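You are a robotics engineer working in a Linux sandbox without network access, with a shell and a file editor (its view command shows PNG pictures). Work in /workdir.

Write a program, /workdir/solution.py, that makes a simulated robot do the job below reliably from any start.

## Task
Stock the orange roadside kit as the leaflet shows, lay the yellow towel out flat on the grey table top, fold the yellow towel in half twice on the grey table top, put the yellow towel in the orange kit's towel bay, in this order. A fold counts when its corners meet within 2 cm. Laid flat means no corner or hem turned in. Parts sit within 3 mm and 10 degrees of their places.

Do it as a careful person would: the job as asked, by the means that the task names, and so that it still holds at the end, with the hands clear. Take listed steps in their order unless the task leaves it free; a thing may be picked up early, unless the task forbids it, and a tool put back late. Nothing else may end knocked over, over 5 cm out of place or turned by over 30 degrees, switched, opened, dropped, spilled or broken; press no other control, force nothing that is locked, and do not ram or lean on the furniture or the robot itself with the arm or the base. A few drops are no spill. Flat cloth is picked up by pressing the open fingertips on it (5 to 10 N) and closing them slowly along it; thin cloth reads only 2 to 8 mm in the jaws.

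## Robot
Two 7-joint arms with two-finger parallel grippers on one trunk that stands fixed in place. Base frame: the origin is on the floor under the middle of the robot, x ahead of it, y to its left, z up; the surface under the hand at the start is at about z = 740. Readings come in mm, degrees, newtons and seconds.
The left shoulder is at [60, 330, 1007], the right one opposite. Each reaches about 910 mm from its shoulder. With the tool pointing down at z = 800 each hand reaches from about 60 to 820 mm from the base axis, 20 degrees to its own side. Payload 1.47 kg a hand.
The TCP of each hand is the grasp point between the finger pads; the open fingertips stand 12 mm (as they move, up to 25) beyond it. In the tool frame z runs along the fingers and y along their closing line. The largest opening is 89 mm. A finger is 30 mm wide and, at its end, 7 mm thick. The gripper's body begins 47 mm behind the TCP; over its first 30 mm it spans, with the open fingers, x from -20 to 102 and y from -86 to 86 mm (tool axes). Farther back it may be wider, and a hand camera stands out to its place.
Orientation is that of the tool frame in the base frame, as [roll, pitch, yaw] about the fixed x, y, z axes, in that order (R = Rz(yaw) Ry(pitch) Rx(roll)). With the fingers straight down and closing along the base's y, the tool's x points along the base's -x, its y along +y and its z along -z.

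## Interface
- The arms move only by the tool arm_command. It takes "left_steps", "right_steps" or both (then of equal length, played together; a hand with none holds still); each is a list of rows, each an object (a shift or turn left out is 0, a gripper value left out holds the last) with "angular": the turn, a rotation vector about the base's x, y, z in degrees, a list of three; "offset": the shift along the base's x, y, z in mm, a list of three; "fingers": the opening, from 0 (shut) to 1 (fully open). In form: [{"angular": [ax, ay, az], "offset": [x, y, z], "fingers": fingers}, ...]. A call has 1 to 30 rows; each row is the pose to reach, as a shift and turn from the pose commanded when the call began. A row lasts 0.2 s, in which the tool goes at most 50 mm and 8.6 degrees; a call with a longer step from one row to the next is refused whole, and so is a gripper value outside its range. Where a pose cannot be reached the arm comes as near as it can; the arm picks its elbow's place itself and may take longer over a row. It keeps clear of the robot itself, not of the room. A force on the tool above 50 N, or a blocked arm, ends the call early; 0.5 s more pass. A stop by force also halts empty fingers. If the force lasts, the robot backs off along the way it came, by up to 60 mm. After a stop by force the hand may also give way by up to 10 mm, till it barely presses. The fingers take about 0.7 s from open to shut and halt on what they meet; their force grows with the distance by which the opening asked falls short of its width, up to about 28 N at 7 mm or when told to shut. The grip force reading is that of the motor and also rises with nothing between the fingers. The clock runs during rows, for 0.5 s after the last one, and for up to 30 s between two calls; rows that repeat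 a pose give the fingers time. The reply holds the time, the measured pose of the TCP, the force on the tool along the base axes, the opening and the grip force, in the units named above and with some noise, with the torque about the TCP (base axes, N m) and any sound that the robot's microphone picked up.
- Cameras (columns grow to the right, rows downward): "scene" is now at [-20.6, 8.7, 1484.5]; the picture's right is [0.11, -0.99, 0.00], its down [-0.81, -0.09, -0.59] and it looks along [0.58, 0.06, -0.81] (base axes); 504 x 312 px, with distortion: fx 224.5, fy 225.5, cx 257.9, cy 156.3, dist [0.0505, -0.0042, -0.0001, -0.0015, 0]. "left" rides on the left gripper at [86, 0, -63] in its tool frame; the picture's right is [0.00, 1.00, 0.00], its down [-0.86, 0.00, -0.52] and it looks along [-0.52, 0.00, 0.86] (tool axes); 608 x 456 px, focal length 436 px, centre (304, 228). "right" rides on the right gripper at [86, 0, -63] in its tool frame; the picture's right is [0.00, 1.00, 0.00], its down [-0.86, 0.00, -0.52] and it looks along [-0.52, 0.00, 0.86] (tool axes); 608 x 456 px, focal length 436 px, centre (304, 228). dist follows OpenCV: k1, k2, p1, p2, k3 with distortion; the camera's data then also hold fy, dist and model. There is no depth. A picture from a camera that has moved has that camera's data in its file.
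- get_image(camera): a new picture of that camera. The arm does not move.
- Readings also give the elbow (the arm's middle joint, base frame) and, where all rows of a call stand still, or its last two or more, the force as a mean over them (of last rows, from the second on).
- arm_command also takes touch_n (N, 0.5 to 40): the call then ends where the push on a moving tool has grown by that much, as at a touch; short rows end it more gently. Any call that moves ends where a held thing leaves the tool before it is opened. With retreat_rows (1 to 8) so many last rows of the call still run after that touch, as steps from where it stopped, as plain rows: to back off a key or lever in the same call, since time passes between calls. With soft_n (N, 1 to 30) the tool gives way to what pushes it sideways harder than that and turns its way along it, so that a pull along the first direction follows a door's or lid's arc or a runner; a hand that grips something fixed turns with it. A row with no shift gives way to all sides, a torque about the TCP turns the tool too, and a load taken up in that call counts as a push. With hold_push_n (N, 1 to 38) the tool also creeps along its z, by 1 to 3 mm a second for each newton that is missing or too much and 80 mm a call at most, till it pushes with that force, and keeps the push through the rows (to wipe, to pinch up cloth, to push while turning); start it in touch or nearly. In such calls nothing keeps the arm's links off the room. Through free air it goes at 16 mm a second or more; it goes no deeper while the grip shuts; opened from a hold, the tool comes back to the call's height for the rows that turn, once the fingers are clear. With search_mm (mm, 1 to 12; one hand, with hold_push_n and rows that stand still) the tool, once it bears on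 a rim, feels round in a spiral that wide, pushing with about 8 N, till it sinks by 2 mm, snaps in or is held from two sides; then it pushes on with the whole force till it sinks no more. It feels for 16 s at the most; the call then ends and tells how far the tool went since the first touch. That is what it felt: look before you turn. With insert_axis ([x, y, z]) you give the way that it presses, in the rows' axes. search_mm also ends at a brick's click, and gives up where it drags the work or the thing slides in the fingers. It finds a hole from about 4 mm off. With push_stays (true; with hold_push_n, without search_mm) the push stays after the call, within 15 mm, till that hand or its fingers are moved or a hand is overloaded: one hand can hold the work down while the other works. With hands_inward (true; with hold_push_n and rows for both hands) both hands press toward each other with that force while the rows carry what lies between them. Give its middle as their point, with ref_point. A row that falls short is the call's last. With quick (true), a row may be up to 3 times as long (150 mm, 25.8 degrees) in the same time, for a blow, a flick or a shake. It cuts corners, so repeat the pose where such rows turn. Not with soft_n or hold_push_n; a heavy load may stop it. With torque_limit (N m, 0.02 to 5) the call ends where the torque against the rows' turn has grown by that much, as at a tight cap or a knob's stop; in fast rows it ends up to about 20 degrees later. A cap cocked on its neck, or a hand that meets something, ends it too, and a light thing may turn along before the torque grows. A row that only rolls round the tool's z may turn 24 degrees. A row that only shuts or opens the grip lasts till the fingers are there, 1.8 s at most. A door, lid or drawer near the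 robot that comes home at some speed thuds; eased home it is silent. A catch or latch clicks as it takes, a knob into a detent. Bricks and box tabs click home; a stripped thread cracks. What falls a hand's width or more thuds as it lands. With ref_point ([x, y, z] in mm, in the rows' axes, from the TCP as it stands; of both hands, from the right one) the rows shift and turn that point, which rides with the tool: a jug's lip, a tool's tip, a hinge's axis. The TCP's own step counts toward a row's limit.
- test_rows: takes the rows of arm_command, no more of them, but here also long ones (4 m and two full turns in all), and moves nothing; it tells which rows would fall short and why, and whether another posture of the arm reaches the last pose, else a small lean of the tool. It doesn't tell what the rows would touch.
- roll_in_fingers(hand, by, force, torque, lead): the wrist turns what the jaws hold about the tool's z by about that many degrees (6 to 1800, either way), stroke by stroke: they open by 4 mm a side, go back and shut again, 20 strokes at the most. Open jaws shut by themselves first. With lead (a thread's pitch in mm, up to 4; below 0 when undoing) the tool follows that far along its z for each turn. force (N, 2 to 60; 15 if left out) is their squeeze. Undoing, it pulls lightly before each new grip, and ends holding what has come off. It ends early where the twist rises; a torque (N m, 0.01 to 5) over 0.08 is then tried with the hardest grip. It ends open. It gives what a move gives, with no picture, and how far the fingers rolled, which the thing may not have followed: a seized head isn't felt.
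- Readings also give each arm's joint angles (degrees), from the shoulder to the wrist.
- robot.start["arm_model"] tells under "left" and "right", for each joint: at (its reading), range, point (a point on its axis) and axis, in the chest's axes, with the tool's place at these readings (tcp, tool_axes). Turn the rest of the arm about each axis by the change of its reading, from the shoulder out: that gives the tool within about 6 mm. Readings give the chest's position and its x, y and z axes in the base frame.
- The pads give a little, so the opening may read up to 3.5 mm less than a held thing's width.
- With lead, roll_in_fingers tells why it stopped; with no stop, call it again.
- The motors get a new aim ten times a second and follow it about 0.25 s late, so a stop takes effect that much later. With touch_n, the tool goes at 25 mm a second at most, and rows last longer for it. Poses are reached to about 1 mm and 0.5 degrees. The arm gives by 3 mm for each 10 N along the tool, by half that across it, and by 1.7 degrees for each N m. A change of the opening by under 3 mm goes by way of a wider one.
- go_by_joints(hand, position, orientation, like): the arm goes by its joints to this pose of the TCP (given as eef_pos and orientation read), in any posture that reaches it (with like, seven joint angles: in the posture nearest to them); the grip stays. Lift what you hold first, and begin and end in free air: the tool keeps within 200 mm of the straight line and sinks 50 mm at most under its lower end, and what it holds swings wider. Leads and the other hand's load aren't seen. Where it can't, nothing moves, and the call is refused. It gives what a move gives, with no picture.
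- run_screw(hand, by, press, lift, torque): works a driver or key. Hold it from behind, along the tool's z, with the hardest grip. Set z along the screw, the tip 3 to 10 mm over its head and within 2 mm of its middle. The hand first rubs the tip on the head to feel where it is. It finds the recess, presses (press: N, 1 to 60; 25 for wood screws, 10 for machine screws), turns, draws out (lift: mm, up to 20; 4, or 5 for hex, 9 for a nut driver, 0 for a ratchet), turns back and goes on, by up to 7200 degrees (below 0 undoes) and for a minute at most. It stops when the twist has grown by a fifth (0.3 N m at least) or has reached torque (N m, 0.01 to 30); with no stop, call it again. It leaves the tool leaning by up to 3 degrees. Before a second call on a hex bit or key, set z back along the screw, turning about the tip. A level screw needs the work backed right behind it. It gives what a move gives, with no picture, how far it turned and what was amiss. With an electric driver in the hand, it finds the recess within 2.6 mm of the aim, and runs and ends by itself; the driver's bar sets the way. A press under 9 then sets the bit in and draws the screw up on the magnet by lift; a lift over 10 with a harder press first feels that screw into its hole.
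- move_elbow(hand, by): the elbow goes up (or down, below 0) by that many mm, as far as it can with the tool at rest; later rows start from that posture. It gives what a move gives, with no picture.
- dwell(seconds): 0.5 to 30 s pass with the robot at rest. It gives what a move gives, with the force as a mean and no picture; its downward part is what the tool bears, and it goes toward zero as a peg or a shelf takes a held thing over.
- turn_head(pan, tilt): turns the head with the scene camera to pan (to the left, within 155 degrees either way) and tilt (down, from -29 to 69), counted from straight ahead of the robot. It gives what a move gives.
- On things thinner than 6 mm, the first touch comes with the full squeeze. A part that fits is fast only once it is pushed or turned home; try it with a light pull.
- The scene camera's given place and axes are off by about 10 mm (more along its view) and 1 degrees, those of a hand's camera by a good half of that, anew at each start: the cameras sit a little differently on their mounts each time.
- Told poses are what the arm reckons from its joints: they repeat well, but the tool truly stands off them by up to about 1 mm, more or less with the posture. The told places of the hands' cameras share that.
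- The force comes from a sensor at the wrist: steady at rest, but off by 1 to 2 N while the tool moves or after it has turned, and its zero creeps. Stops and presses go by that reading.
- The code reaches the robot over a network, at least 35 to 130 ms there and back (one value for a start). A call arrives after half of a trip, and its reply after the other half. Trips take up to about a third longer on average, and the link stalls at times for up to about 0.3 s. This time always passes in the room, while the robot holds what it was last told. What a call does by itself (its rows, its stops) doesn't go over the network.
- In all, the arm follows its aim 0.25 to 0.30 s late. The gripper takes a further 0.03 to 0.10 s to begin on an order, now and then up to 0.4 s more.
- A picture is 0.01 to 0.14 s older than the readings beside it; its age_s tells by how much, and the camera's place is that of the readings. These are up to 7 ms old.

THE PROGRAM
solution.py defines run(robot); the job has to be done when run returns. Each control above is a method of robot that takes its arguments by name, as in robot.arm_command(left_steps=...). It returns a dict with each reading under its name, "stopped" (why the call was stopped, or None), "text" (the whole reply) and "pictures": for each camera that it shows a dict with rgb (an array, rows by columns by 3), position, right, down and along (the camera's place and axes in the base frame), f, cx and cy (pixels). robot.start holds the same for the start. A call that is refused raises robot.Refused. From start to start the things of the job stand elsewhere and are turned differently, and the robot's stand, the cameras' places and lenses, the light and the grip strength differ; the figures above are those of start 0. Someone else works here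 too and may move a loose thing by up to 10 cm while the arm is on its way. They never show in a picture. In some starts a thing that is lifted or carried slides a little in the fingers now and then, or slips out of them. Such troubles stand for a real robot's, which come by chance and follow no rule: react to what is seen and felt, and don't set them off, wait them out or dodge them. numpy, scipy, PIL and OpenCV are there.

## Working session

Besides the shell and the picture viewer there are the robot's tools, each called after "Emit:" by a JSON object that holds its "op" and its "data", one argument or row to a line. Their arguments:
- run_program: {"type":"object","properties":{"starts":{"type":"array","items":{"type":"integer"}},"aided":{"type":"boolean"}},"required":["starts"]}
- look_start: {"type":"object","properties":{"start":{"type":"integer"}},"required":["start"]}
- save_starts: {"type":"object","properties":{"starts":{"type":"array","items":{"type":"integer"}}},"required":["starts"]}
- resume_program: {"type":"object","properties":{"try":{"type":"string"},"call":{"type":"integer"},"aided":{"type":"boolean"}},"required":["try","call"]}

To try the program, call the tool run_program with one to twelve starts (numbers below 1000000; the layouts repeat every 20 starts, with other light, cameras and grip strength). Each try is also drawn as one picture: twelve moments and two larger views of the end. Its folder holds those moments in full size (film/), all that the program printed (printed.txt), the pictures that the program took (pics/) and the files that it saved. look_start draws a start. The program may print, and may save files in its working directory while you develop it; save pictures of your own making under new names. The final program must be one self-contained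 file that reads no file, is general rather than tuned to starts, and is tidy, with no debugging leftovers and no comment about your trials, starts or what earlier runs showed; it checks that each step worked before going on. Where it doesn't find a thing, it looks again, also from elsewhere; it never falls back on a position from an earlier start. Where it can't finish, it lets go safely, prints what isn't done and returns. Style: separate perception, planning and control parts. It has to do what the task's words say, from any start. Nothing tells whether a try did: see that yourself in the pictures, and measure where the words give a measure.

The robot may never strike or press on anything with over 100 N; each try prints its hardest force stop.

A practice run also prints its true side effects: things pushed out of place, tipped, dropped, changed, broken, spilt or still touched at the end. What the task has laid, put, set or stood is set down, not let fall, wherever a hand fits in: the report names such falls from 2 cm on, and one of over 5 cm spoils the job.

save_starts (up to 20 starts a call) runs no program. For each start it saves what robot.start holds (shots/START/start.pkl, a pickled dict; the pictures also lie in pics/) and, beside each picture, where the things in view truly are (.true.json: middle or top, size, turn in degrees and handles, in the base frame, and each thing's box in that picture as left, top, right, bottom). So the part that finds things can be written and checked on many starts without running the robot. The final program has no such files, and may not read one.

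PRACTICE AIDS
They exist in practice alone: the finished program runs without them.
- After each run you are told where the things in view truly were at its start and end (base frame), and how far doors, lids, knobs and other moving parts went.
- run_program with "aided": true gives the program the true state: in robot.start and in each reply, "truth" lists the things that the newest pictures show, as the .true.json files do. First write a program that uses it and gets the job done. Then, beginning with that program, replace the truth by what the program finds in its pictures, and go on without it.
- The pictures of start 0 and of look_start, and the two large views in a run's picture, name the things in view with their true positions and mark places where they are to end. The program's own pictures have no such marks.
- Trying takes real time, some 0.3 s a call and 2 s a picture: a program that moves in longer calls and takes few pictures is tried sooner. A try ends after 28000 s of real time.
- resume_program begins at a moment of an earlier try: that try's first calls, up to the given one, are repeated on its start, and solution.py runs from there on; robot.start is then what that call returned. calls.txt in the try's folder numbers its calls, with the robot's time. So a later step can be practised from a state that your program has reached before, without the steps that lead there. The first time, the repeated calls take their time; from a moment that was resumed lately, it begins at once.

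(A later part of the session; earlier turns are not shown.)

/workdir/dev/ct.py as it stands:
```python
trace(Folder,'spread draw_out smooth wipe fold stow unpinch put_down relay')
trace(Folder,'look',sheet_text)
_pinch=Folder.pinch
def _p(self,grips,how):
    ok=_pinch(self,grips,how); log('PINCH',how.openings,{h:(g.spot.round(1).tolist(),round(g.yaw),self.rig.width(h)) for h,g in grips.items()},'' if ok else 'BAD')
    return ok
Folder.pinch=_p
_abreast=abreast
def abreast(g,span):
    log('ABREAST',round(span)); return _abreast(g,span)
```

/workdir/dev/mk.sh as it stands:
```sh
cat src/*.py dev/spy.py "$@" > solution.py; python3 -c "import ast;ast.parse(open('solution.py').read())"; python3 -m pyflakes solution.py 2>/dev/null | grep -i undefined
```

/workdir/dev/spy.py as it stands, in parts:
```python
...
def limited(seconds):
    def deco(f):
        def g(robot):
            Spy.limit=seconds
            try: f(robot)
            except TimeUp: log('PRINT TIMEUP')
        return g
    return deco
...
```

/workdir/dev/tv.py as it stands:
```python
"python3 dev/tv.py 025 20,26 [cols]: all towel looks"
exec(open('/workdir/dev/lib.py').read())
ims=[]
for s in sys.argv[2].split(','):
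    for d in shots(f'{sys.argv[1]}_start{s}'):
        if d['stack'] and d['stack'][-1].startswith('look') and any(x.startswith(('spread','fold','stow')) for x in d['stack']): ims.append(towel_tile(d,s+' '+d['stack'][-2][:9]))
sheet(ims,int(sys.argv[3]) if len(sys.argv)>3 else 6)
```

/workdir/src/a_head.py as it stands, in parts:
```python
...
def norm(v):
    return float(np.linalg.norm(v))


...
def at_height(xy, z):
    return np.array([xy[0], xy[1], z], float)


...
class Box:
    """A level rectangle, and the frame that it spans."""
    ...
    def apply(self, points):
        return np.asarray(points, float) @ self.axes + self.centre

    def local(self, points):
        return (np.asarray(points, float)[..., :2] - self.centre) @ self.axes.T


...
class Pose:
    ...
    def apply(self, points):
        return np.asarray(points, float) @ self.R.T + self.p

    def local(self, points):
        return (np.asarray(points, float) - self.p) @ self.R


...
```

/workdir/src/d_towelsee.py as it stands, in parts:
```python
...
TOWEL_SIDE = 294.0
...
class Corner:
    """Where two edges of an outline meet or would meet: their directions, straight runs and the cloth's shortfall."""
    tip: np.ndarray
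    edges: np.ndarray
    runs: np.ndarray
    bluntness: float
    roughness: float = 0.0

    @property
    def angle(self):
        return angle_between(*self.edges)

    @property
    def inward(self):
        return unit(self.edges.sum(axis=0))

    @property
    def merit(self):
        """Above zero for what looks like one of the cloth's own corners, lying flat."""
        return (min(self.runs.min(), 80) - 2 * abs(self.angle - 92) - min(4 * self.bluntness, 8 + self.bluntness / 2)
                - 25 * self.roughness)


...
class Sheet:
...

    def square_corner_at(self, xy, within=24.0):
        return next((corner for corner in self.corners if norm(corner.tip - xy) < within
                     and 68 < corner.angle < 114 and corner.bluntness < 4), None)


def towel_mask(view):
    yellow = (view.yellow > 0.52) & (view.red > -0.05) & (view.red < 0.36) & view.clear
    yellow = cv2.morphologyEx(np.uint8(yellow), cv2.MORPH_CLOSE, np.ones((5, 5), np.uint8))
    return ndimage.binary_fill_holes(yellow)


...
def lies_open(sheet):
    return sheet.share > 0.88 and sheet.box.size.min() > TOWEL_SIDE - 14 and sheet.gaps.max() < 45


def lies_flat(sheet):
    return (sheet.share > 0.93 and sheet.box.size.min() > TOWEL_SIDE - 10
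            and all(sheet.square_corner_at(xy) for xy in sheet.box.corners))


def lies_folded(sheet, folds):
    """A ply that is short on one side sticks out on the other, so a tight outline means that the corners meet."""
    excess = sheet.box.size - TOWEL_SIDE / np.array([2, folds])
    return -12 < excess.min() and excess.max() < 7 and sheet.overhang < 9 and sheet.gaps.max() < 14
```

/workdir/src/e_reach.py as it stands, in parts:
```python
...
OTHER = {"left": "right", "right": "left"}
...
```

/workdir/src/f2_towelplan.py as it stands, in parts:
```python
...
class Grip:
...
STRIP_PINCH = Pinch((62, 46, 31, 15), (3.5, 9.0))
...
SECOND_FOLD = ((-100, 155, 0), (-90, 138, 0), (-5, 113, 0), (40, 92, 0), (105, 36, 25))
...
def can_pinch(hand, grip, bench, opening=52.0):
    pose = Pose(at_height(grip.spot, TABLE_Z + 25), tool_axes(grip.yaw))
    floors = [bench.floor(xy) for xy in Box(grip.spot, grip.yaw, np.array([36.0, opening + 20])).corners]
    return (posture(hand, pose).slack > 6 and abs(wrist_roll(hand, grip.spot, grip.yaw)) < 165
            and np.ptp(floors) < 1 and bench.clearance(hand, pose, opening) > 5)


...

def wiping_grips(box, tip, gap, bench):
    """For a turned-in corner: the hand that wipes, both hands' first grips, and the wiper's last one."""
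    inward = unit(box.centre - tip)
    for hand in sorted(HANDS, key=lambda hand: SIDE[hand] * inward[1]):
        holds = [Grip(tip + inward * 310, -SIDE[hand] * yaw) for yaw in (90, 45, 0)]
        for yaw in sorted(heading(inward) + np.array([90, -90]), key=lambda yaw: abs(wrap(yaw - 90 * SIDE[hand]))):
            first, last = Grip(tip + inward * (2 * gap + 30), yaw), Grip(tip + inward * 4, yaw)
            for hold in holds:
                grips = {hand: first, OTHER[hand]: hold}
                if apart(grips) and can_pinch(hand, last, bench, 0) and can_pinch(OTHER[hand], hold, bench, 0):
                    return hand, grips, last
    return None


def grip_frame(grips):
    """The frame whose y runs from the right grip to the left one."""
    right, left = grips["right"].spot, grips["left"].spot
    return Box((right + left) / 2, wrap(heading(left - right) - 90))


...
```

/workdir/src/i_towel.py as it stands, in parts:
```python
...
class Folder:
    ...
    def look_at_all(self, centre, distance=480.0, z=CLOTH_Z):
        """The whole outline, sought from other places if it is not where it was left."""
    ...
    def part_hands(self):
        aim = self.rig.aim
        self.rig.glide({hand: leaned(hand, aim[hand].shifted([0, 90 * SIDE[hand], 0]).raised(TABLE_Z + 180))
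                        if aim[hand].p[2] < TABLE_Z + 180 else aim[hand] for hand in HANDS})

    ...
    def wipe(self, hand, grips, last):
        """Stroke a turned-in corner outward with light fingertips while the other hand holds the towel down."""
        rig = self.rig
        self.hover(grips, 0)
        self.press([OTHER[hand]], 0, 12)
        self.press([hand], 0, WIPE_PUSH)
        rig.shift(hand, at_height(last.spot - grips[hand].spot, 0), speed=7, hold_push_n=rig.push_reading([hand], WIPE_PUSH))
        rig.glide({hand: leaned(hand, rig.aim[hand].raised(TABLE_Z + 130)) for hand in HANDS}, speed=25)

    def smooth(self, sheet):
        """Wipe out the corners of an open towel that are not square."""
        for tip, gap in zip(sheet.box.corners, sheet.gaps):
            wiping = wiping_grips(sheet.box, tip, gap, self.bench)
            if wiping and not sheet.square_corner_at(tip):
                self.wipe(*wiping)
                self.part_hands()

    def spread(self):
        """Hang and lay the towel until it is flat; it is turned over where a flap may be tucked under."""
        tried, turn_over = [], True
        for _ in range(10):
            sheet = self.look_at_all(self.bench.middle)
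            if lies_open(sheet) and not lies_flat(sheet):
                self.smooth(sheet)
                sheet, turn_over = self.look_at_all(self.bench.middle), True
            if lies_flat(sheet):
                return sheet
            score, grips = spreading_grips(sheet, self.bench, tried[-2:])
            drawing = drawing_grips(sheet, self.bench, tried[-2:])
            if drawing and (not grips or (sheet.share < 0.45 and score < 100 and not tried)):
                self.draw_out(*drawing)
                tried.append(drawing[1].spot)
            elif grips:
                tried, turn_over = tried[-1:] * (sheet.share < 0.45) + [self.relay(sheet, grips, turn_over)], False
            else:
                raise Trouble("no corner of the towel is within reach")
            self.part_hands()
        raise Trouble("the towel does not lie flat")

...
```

View /tmp/m.png

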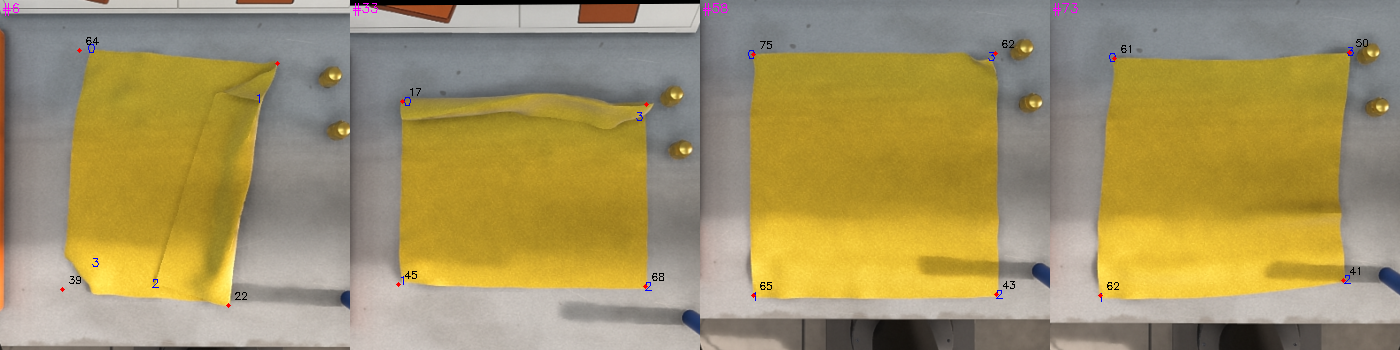

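```bash
cd /workdir && python3 - <<'E'
p='/workdir/src/f2_towelplan.py'; s=open(p).read()
old=s[s.index('def wiping_grips('):s.index('def grip_frame(')]
s=s.replace(old,'''def wiping_grips(box, tip, gap):
    """For a turned-in corner: the hand that wipes along the hem, both hands' first grips, and the wiper's last spot."""
    end, side = np.sign(box.local(tip))
    hand = "left" if side > 0 else "right"
    first, last, hold = Box(tip, box.yaw).apply(np.array([(14 + gap / 3, 1.5 * gap + 48), (12, 6), (20, 262)]) * (-end, -side))
    return hand, {hand: Grip(first, box.yaw + 90 * side), OTHER[hand]: Grip(hold, box.yaw - 90 * side)}, last


''')
open(p,'w').write(s)
p='/workdir/src/d_towelsee.py'; s=open(p).read()
old=s[s.index('    def square_corner_at('):s.index('def towel_mask(')]
s=s.replace(old,'''    @property
    def turned_in(self):
        """The corners of the box at which the cloth has no square corner, each with its gap."""
        tips = [corner.tip for corner in self.corners if 68 < corner.angle < 114 and corner.bluntness < 6.5]
        return [(xy, gap) for xy, gap in zip(self.box.corners, self.gaps)
                if gap > 6.5 and not any(norm(tip - xy) < 22 for tip in tips)]


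''')
old=s[s.index('def lies_flat('):s.index('def lies_folded(')]
s=s.replace(old,'''def lies_flat(sheet):
    return sheet.share > 0.955 and sheet.box.size.min() > TOWEL_SIDE - 9 and not sheet.turned_in


''')
open(p,'w').write(s)
p='/workdir/src/i_towel.py'; s=open(p).read()
s=s.replace('at_height(last.spot - grips','at_height(last - grips')
old=s[s.index('        for tip, gap in zip(sheet.box.corners, sheet.gaps):'):s.index('    def spread(')]
s=s.replace(old,'''        for tip, gap in sheet.turned_in:
            wiper, grips, last = wiping_grips(sheet.box, tip, gap)
            if all(can_pinch(hand, grip, self.bench, 0) for hand, grip in grips.items()):
                self.wipe(wiper, grips, last)
        self.part_hands()

''')
s=s.replace('''            if lies_open(sheet) and not lies_flat(sheet):
                self.smooth(sheet)
                sheet, turn_over = self.look_at_all(self.bench.middle), True
''','''            if lies_open(sheet) and sheet.turned_in:
                self.smooth(sheet)
                sheet = self.look_at_all(self.bench.middle)
                turn_over = bool(sheet.turned_in)
''')
open(p,'w').write(s)
E
cat > /tmp/e.py <<'E'
def variant(k):
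    global STRIP_PINCH,SECOND_FOLD
    if k&1: SECOND_FOLD=((-150,155,0),(-135,132,0),(-60,118,10),(10,90,30),(60,55,42),(110,32,42))
run=limited(400)(run)
E
sh dev/mk.sh dev/ct.py dev/c1.py /tmp/e.py
```

```text
(no output)
```

Emit:
{"op": "run_program", "data": {
  "starts": [0,20,6,26,10,30,15,35],
  "aided": true
}}

```text
start 0: the program ran to its end; ended at 400 s after 219 calls; force stops 1, the hardest at 57 N; side effects: rk towel is still touched; picture: runs/031_start0/film.png
truly, at the start (base frame, mm): green grease pot middle [673.0, -283.0, 767.0], turned 30.0 degrees; red tape roll middle [464.0, -199.0, 758.0], turned 11.0 degrees; spare wheel bearing middle [334.0, -290.0, 750.0], turned -174.0 degrees; yellow paste bottle middle [550.0, -302.0, 783.0], turned -95.0 degrees; gold wheel nut middle [775.0, -177.0, 755.0], turned 112.0 degrees; gold wheel nut middle [632.0, -88.0, 755.0], turned 89.0 degrees; gold wheel nut middle [570.0, -98.0, 755.0], turned -173.0 degrees; blue penlight middle [369.0, -116.0, 778.0], turned -95.0 degrees; yellow towel middle [479.0, 120.0, 756.0], its own corners [[511.0, 234.0, 741.0], [587.0, 104.0, 741.0], [525.0, 56.0, 760.0], [407.0, 116.0, 743.0]], 35% lying open; grey table top top [670.0, 95.0, 740.0], turned -90.0 degrees; orange kit's towel bay top [457.0, 405.0, 744.0], turned -90.0 degrees; spares board middle [529.0, -247.0, 744.0], turned -89.0 degrees; orange kit tray middle [522.0, 405.0, 750.0], turned -90.0 degrees; roadside kit leaflet middle [806.0, 91.0, 873.0], turned -90.0 degrees
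truly, at the end (base frame, mm): red tape roll middle [464.0, -199.0, 758.0], turned 11.0 degrees; spare wheel bearing middle [334.0, -290.0, 750.0], turned -174.0 degrees; gold wheel nut middle [775.0, -177.0, 755.0], turned 112.0 degrees; gold wheel nut middle [632.0, -88.0, 755.0], turned 89.0 degrees; gold wheel nut middle [570.0, -98.0, 755.0], turned -173.0 degrees; blue penlight middle [369.0, -116.0, 778.0], turned -95.0 degrees; yellow towel middle [480.0, 87.0, 744.0], its own corners [[392.0, 234.0, 742.0], [417.0, -56.0, 744.0], [609.0, -52.0, 741.0], [600.0, 220.0, 754.0]], 76% lying open; grey table top top [670.0, 95.0, 740.0], turned -90.0 degrees; orange kit's towel bay top [457.0, 405.0, 744.0], turned -90.0 degrees; spares board middle [529.0, -247.0, 744.0], turned -89.0 degrees; orange kit tray middle [522.0, 405.0, 750.0], turned -90.0 degrees; roadside kit leaflet middle [806.0, 91.0, 873.0], turned -90.0 degrees

start 20: the program ran to its end; ended at 401 s after 229 calls; force stops 0; side effects: rk towel is still touched; picture: runs/031_start20/film.png
truly, at the start (base frame, mm): green grease pot middle [673.0, -283.0, 767.0], turned 30.0 degrees; red tape roll middle [464.0, -199.0, 758.0], turned 11.0 degrees; spare wheel bearing middle [334.0, -290.0, 750.0], turned -174.0 degrees; yellow paste bottle middle [550.0, -302.0, 783.0], turned -95.0 degrees; gold wheel nut middle [775.0, -177.0, 755.0], turned 112.0 degrees; gold wheel nut middle [632.0, -88.0, 755.0], turned 89.0 degrees; gold wheel nut middle [570.0, -98.0, 755.0], turned -173.0 degrees; blue penlight middle [369.0, -116.0, 778.0], turned -95.0 degrees; yellow towel middle [479.0, 120.0, 756.0], its own corners [[511.0, 234.0, 741.0], [587.0, 104.0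, 741.0], [525.0, 56.0, 760.0], [407.0, 116.0, 743.0]], 35% lying open; grey table top top [670.0, 95.0, 740.0], turned -90.0 degrees; orange kit's towel bay top [457.0, 405.0, 744.0], turned -90.0 degrees; orange kit tray middle [522.0, 405.0, 750.0], turned -90.0 degrees; roadside kit leaflet middle [806.0, 91.0, 873.0], turned -90.0 degrees
truly, at the end (base frame, mm): green grease pot middle [673.0, -283.0, 767.0], turned 30.0 degrees; red tape roll middle [464.0, -199.0, 758.0], turned 11.0 degrees; spare wheel bearing middle [334.0, -290.0, 750.0], turned -174.0 degrees; yellow paste bottle middle [550.0, -302.0, 783.0], turned -95.0 degrees; gold wheel nut middle [775.0, -177.0, 755.0], turned 112.0 degrees; gold wheel nut middle [632.0, -88.0, 755.0], turned 89.0 degrees; gold wheel nut middle [570.0, -98.0, 755.0], turned -173.0 degrees; blue penlight middle [369.0, -116.0, 778.0], turned -95.0 degrees; yellow towel middle [520.0, 82.0, 743.0], its own corners [[377.0, 217.0, 742.0], [395.0, -69.0, 741.0], [592.0, -56.0, 741.0], [610.0, 202.0, 754.0]], 79% lying open; grey table top top [670.0, 95.0, 740.0], turned -90.0 degrees; orange kit's towel bay top [457.0, 405.0, 744.0], turned -90.0 degrees; orange kit tray middle [522.0, 405.0, 750.0], turned -90.0 degrees; roadside kit leaflet middle [806.0, 91.0, 873.0], turned -90.0 degrees; spares board middle [529.0, -247.0, 744.0], turned -89.0 degrees

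start 6: the program ran to its end; ended at 283 s after 159 calls; force stops 0; side effects: none; picture: runs/031_start6/film.png
truly, at the start (base frame, mm): green grease pot middle [456.0, -196.0, 767.0], turned 120.0 degrees; red tape roll middle [792.0, -237.0, 749.0], turned 77.0 degrees; spare wheel bearing middle [727.0, -320.0, 750.0], turned -34.0 degrees; yellow paste bottle middle [445.0, -412.0, 774.0], turned 178.0 degrees; gold wheel nut middle [516.0, -391.0, 755.0], turned 69.0 degrees; gold wheel nut middle [371.0, -321.0, 764.0], turned -61.0 degrees; gold wheel nut middle [675.0, -130.0, 755.0], turned 51.0 degrees; blue penlight middle [690.0, -398.0, 778.0], turned 30.0 degrees; yellow towel middle [468.0, 3.0, 755.0], its own corners [[546.0, 80.0, 741.0], [539.0, -78.0, 741.0], [451.0, -109.0, 741.0], [393.0, 37.0, 742.0]], 37% lying open; grey table top top [670.0, 45.0, 740.0], turned -90.0 degrees; orange kit's towel bay top [457.0, 355.0, 744.0], turned -90.0 degrees; orange kit tray middle [522.0, 355.0, 750.0], turned -90.0 degrees; roadside kit leaflet middle [841.0, 95.0, 873.0], turned -89.0 degrees
truly, at the end (base frame, mm): green grease pot middle [456.0, -196.0, 767.0], turned 120.0 degrees; red tape roll middle [792.0, -237.0, 749.0], turned 77.0 degrees; spare wheel bearing middle [727.0, -320.0, 750.0], turned -34.0 degrees; yellow paste bottle middle [445.0, -412.0, 774.0], turned 178.0 degrees; gold wheel nut middle [516.0, -391.0, 755.0], turned 69.0 degrees; gold wheel nut middle [371.0, -321.0, 764.0], turned -61.0 degrees; gold wheel nut middle [675.0, -130.0, 755.0], turned 51.0 degrees; blue penlight middle [690.0, -398.0, 778.0], turned 30.0 degrees; yellow towel middle [450.0, 355.0, 751.0], its own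 corners [[377.0, 288.0, 747.0], [377.0, 289.0, 745.0], [369.0, 312.0, 749.0], [372.0, 301.0, 746.0]], 27% lying open; grey table top top [670.0, 45.0, 740.0], turned -90.0 degrees; orange kit's towel bay top [457.0, 355.0, 744.0], turned -90.0 degrees; orange kit tray middle [522.0, 355.0, 750.0], turned -90.0 degrees; spares board middle [510.0, -255.0, 744.0], turned -90.0 degrees

start 26: the program ran to its end; ended at 401 s after 226 calls; force stops 0; side effects: rk towel is still touched; picture: runs/031_start26/film.png
truly, at the start (base frame, mm): green grease pot middle [456.0, -196.0, 767.0], turned 120.0 degrees; red tape roll middle [792.0, -237.0, 749.0], turned 77.0 degrees; spare wheel bearing middle [727.0, -320.0, 750.0], turned -34.0 degrees; yellow paste bottle middle [445.0, -412.0, 774.0], turned 178.0 degrees; gold wheel nut middle [516.0, -391.0, 755.0], turned 69.0 degrees; gold wheel nut middle [371.0, -321.0, 764.0], turned -61.0 degrees; gold wheel nut middle [675.0, -130.0, 755.0], turned 51.0 degrees; blue penlight middle [690.0, -398.0, 778.0], turned 30.0 degrees; yellow towel middle [468.0, 3.0, 755.0], its own corners [[546.0, 80.0, 741.0], [539.0, -78.0, 741.0], [451.0, -109.0, 741.0], [393.0, 37.0, 742.0]], 37% lying open; grey table top top [670.0, 45.0, 740.0], turned -90.0 degrees; orange kit's towel bay top [457.0, 355.0, 744.0], turned -90.0 degrees; spares board middle [510.0, -255.0, 744.0], turned -90.0 degrees; orange kit tray middle [522.0, 355.0, 750.0], turned -90.0 degrees
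truly, at the end (base frame, mm): green grease pot middle [456.0, -196.0, 767.0], turned 120.0 degrees; yellow paste bottle middle [445.0, -412.0, 774.0], turned 178.0 degrees; gold wheel nut middle [516.0, -391.0, 755.0], turned 69.0 degrees; gold wheel nut middle [371.0, -321.0, 764.0], turned -61.0 degrees; gold wheel nut middle [679.0, -133.0, 755.0], turned 53.0 degrees; blue penlight middle [690.0, -398.0, 778.0], turned 30.0 degrees; yellow towel middle [497.0, 33.0, 743.0], its own corners [[431.0, 162.0, 743.0], [433.0, 162.0, 741.0], [427.0, -95.0, 741.0], [426.0, -92.0, 742.0]], 46% lying open; grey table top top [670.0, 45.0, 740.0], turned -90.0 degrees; orange kit's towel bay top [457.0, 355.0, 744.0], turned -90.0 degrees; roadside kit leaflet middle [841.0, 95.0, 873.0], turned -89.0 degrees; spares board middle [510.0, -255.0, 744.0], turned -90.0 degrees; orange kit tray middle [522.0, 355.0, 750.0], turned -90.0 degrees

start 10: the program ran to its end; ended at 283 s after 164 calls; force stops 0; side effects: none; picture: runs/031_start10/film.png
truly, at the start (base frame, mm): green grease pot middle [312.0, -256.0, 764.0], turned -8.0 degrees; red tape roll middle [522.0, -519.0, 749.0], turned 96.0 degrees; spare wheel bearing middle [620.0, -326.0, 756.0], turned -131.0 degrees; yellow paste bottle middle [604.0, -496.0, 774.0], turned 63.0 degrees; gold wheel nut middle [419.0, -475.0, 755.0], turned -121.0 degrees; gold wheel nut middle [431.0, -364.0, 764.0], turned -80.0 degrees; gold wheel nut middle [641.0, -217.0, 755.0], turned -47.0 degrees; blue penlight middle [371.0, -519.0, 778.0], turned 18.0 degrees; yellow towel middle [486.0, -63.0, 754.0], its own corners [[509.0, 43.0, 741.0], [605.0, -84.0, 741.0], [531.0, -170.0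, 741.0], [427.0, -82.0, 741.0]], 38% lying open; grey table top top [620.0, -55.0, 740.0], turned -90.0 degrees; orange kit's towel bay top [407.0, 255.0, 744.0], turned -90.0 degrees; spares board middle [460.0, -355.0, 744.0], turned -90.0 degrees; orange kit tray middle [472.0, 255.0, 750.0], turned -90.0 degrees; roadside kit leaflet middle [781.0, -172.0, 873.0], turned -89.0 degrees
truly, at the end (base frame, mm): green grease pot middle [312.0, -256.0, 764.0], turned -8.0 degrees; red tape roll middle [522.0, -519.0, 749.0], turned 96.0 degrees; spare wheel bearing middle [620.0, -326.0, 756.0], turned -131.0 degrees; yellow paste bottle middle [604.0, -496.0, 774.0], turned 63.0 degrees; gold wheel nut middle [419.0, -475.0, 755.0], turned -121.0 degrees; gold wheel nut middle [431.0, -364.0, 764.0], turned -80.0 degrees; gold wheel nut middle [641.0, -217.0, 755.0], turned -47.0 degrees; blue penlight middle [371.0, -519.0, 778.0], turned 18.0 degrees; yellow towel middle [399.0, 253.0, 751.0], its own corners [[327.0, 191.0, 747.0], [326.0, 171.0, 745.0], [328.0, 197.0, 752.0], [335.0, 193.0, 748.0]], 26% lying open; grey table top top [620.0, -55.0, 740.0], turned -90.0 degrees; orange kit's towel bay top [407.0, 255.0, 744.0], turned -90.0 degrees; spares board middle [460.0, -355.0, 744.0], turned -90.0 degrees; orange kit tray middle [472.0, 255.0, 750.0], turned -90.0 degrees

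start 30: the program ran to its end; ended at 384 s after 217 calls; force stops 0; side effects: none; picture: runs/031_start30/film.png
truly, at the start (base frame, mm): green grease pot middle [312.0, -256.0, 764.0], turned -8.0 degrees; red tape roll middle [522.0, -519.0, 749.0], turned 96.0 degrees; spare wheel bearing middle [620.0, -326.0, 756.0], turned -131.0 degrees; yellow paste bottle middle [604.0, -496.0, 774.0], turned 63.0 degrees; gold wheel nut middle [419.0, -475.0, 755.0], turned -121.0 degrees; gold wheel nut middle [431.0, -364.0, 764.0], turned -80.0 degrees; gold wheel nut middle [641.0, -217.0, 755.0], turned -47.0 degrees; blue penlight middle [371.0, -519.0, 778.0], turned 18.0 degrees; yellow towel middle [486.0, -63.0, 754.0], its own corners [[509.0, 43.0, 741.0], [605.0, -84.0, 741.0], [531.0, -170.0, 741.0], [427.0, -82.0, 741.0]], 38% lying open; grey table top top [620.0, -55.0, 740.0], turned -90.0 degrees; orange kit's towel bay top [407.0, 255.0, 744.0], turned -90.0 degrees; orange kit tray middle [472.0, 255.0, 750.0], turned -90.0 degrees; spares board middle [460.0, -355.0, 744.0], turned -90.0 degrees
truly, at the end (base frame, mm): green grease pot middle [312.0, -256.0, 764.0], turned -8.0 degrees; red tape roll middle [522.0, -519.0, 749.0], turned 96.0 degrees; spare wheel bearing middle [620.0, -326.0, 756.0], turned -131.0 degrees; yellow paste bottle middle [604.0, -496.0, 774.0], turned 63.0 degrees; gold wheel nut middle [419.0, -475.0, 755.0], turned -121.0 degrees; gold wheel nut middle [431.0, -364.0, 764.0], turned -80.0 degrees; gold wheel nut middle [641.0, -217.0, 755.0], turned -47.0 degrees; blue penlight middle [371.0, -519.0, 778.0], turned 18.0 degrees; yellow towel middle [400.0, 250.0, 751.0], its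 own corners [[343.0, 171.0, 747.0], [332.0, 168.0, 745.0], [334.0, 199.0, 753.0], [339.0, 190.0, 757.0]], 26% lying open; grey table top top [620.0, -55.0, 740.0], turned -90.0 degrees; orange kit's towel bay top [407.0, 255.0, 744.0], turned -90.0 degrees; spares board middle [460.0, -355.0, 744.0], turned -90.0 degrees; orange kit tray middle [472.0, 255.0, 750.0], turned -90.0 degrees

start 15: the program ran to its end; ended at 401 s after 220 calls; force stops 0; side effects: none; picture: runs/031_start15/film.png
truly, at the start (base frame, mm): green grease pot middle [728.0, -286.0, 758.0], turned 99.0 degrees; red tape roll middle [436.0, -338.0, 758.0], turned 113.0 degrees; spare wheel bearing middle [600.0, -206.0, 750.0], turned -63.0 degrees; yellow paste bottle middle [257.0, -499.0, 774.0], turned -3.0 degrees; gold wheel nut middle [327.0, -320.0, 764.0], turned 64.0 degrees; gold wheel nut middle [317.0, -477.0, 755.0], turned 76.0 degrees; gold wheel nut middle [218.0, -292.0, 750.0], turned 104.0 degrees; blue penlight middle [432.0, -247.0, 787.0], turned -47.0 degrees; yellow towel middle [436.0, -56.0, 754.0], its own corners [[478.0, 52.0, 741.0], [542.0, -93.0, 741.0], [471.0, -147.0, 741.0], [361.0, -81.0, 741.0]], 37% lying open; grey table top top [570.0, -55.0, 740.0], turned -90.0 degrees; orange kit's towel bay top [357.0, 255.0, 744.0], turned -90.0 degrees; spares board middle [397.0, -319.0, 744.0], turned -97.0 degrees; orange kit tray middle [422.0, 255.0, 750.0], turned -90.0 degrees; roadside kit leaflet middle [762.0, -8.0, 873.0], turned -93.0 degrees
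truly, at the end (base frame, mm): red tape roll middle [436.0, -343.0, 758.0], turned 115.0 degrees; spare wheel bearing middle [600.0, -206.0, 750.0], turned -63.0 degrees; gold wheel nut middle [327.0, -328.0, 764.0], turned 66.0 degrees; gold wheel nut middle [317.0, -477.0, 755.0], turned 76.0 degrees; gold wheel nut middle [218.0, -292.0, 750.0], turned 104.0 degrees; blue penlight middle [430.0, -252.0, 787.0], turned -45.0 degrees; yellow towel middle [374.0, -61.0, 742.0], its own corners [[529.0, -194.0, 741.0], [238.0, -209.0, 749.0], [254.0, 83.0, 741.0], [499.0, 96.0, 741.0]], 94% lying open; grey table top top [570.0, -55.0, 740.0], turned -90.0 degrees; orange kit's towel bay top [357.0, 255.0, 744.0], turned -90.0 degrees; spares board middle [397.0, -326.0, 744.0], turned -95.0 degrees; orange kit tray middle [422.0, 255.0, 750.0], turned -90.0 degrees; roadside kit leaflet middle [762.0, -8.0, 873.0], turned -93.0 degrees

start 35: the program ran to its end; ended at 350 s after 190 calls; force stops 0; side effects: none; picture: runs/031_start35/film.png
truly, at the start (base frame, mm): green grease pot middle [728.0, -286.0, 758.0], turned 99.0 degrees; red tape roll middle [436.0, -338.0, 758.0], turned 113.0 degrees; spare wheel bearing middle [600.0, -206.0, 750.0], turned -63.0 degrees; gold wheel nut middle [327.0, -320.0, 764.0], turned 64.0 degrees; gold wheel nut middle [218.0, -292.0, 750.0], turned 104.0 degrees; blue penlight middle [432.0, -247.0, 787.0], turned -47.0 degrees; yellow towel middle [436.0, -56.0, 754.0], its own corners [[478.0, 51.0, 741.0], [542.0, -93.0, 741.0], [471.0, -147.0, 741.0], [361.0, -81.0, 741.0]], 37% lying open; grey table top top [570.0, -55.0, 740.0], turned -90.0 degrees; orange kit's towel bay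 top [357.0, 255.0, 744.0], turned -90.0 degrees; spares board middle [396.0, -319.0, 744.0], turned -97.0 degrees; orange kit tray middle [422.0, 255.0, 750.0], turned -90.0 degrees; roadside kit leaflet middle [762.0, -8.0, 873.0], turned -93.0 degrees
truly, at the end (base frame, mm): green grease pot middle [728.0, -286.0, 758.0], turned 99.0 degrees; red tape roll middle [435.0, -338.0, 758.0], turned 113.0 degrees; spare wheel bearing middle [600.0, -206.0, 750.0], turned -63.0 degrees; yellow paste bottle middle [256.0, -499.0, 774.0], turned -3.0 degrees; gold wheel nut middle [327.0, -320.0, 764.0], turned 64.0 degrees; gold wheel nut middle [317.0, -477.0, 755.0], turned 76.0 degrees; gold wheel nut middle [218.0, -292.0, 750.0], turned 104.0 degrees; blue penlight middle [432.0, -247.0, 787.0], turned -47.0 degrees; yellow towel middle [349.0, 252.0, 752.0], its own corners [[278.0, 190.0, 747.0], [284.0, 183.0, 747.0], [279.0, 175.0, 745.0], [281.0, 200.0, 750.0]], 25% lying open; grey table top top [570.0, -55.0, 740.0], turned -90.0 degrees; orange kit's towel bay top [357.0, 255.0, 744.0], turned -90.0 degrees; spares board middle [396.0, -319.0, 744.0], turned -97.0 degrees; orange kit tray middle [422.0, 255.0, 750.0], turned -90.0 degrees
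```

```bash
cd /workdir && python3 dev/cl.py 031 && python3 dev/tv.py 031 0,20,6,26,10,30,15,35 7
```

```text
0: V2 p52(r2.5) p52(l3.1,r2.5) S261F p52(l2.5,r2.8) S255 W p52(l2.8,r2.5) S258F p52(l2.8,r3.1) S257 p52(l2.8,r2.8) S256 W STOP#201(stopped in row 3 (left) p52(l3.1,r2.8) [TIMEUP] 400.2s/1040
6: V1 p52(r2.4) p52(l3.2,r3.2) S255F p52(l2.8,r2.8) S262 FLAT@95 1.0 p50(l2.4,r2.8) F1 [0,3][0,-1] p62(l4.0,r7.2) F2 <12> dx5 dy11 dz4 p80(l4.0) ST <25> dx8 dy24 dz4 283.4s/806
10: V0 p52(r3.3) p52(l3.3,r3.3) S252F p52(l3.3,r3.0) S256 FLAT@100 1.0 p50(l3.0,r3.0) F1 [0,-7][-5,-2] p62(l4.4,r3.7) F2 <19> dx13 dy14 dz4 p80(l3.7) ST <27> dx9 dy26 dz7 282.8s/812
15: V1 p52(r3.2) p52(l3.2,r2.8) S256F p52(l2.8,r3.2) S260 W p52(l2.8,r4.3) S256F p52(l2.4,r2.8) S257 p52(l2.4,r2.4) S252 p52(l3.2,r3.2) S256 [TIMEUP] 400.6s/1063
20: V3 p52(r2.4) p52(l8.8,r11.6) S251F p52(l3.2,r3.2) S257 W p52(l3.2,r2.4) S252F p52(l4.0,r2.4) S251 p52(l2.4,r2.4) S253 W p52(l4.8,r2.8) [TIMEUP] 401.2s/1057
26: V2 p52(r3.1) p52(l2.4,r3.1) STOP#70(stopped in row 3 (righ) S251F p52(l2.8,r2.8) S257 W p52(l3.1,r2.8) S257F p52(l2.8,r2.4) S262 p52(l3.1,r2.4) S256 FLAT@193 1.0 p50(l2.8,r3.1) F1 [-2,2][-3,1] [TIMEUP] 400.9s/1097
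30: V3 p52(r2.9) p52(l2.9,r2.9) S250F p52(l2.9,r2.9) S255 FLAT@99 1.0 p50(l2.9,r3.2) F1 [-2,-5][-7,-2] p62(l4.9,r2.3)! p62(l4.3,r9.5)! p62(l3.6,r4.3) F2 <25> dx19 dy12 dz23 p80(l3.6) ST <32> dx11 dy31 dz12 384.3s/1093
35: V0 p52(r3.1) p52(l2.3,r2.3) S246F p52(l2.7,r2.7) S304 p52(l3.1,r2.3) S260 FLAT@124 0.97 p50(l2.7,r2.7) F1 [-3,4][-2,-2] p62(l5.1,r5.9) F2 <14> dx6 dy13 dz4 p80(l4.3) ST <26> dx6 dy25 dz5 349.9s/1062
```

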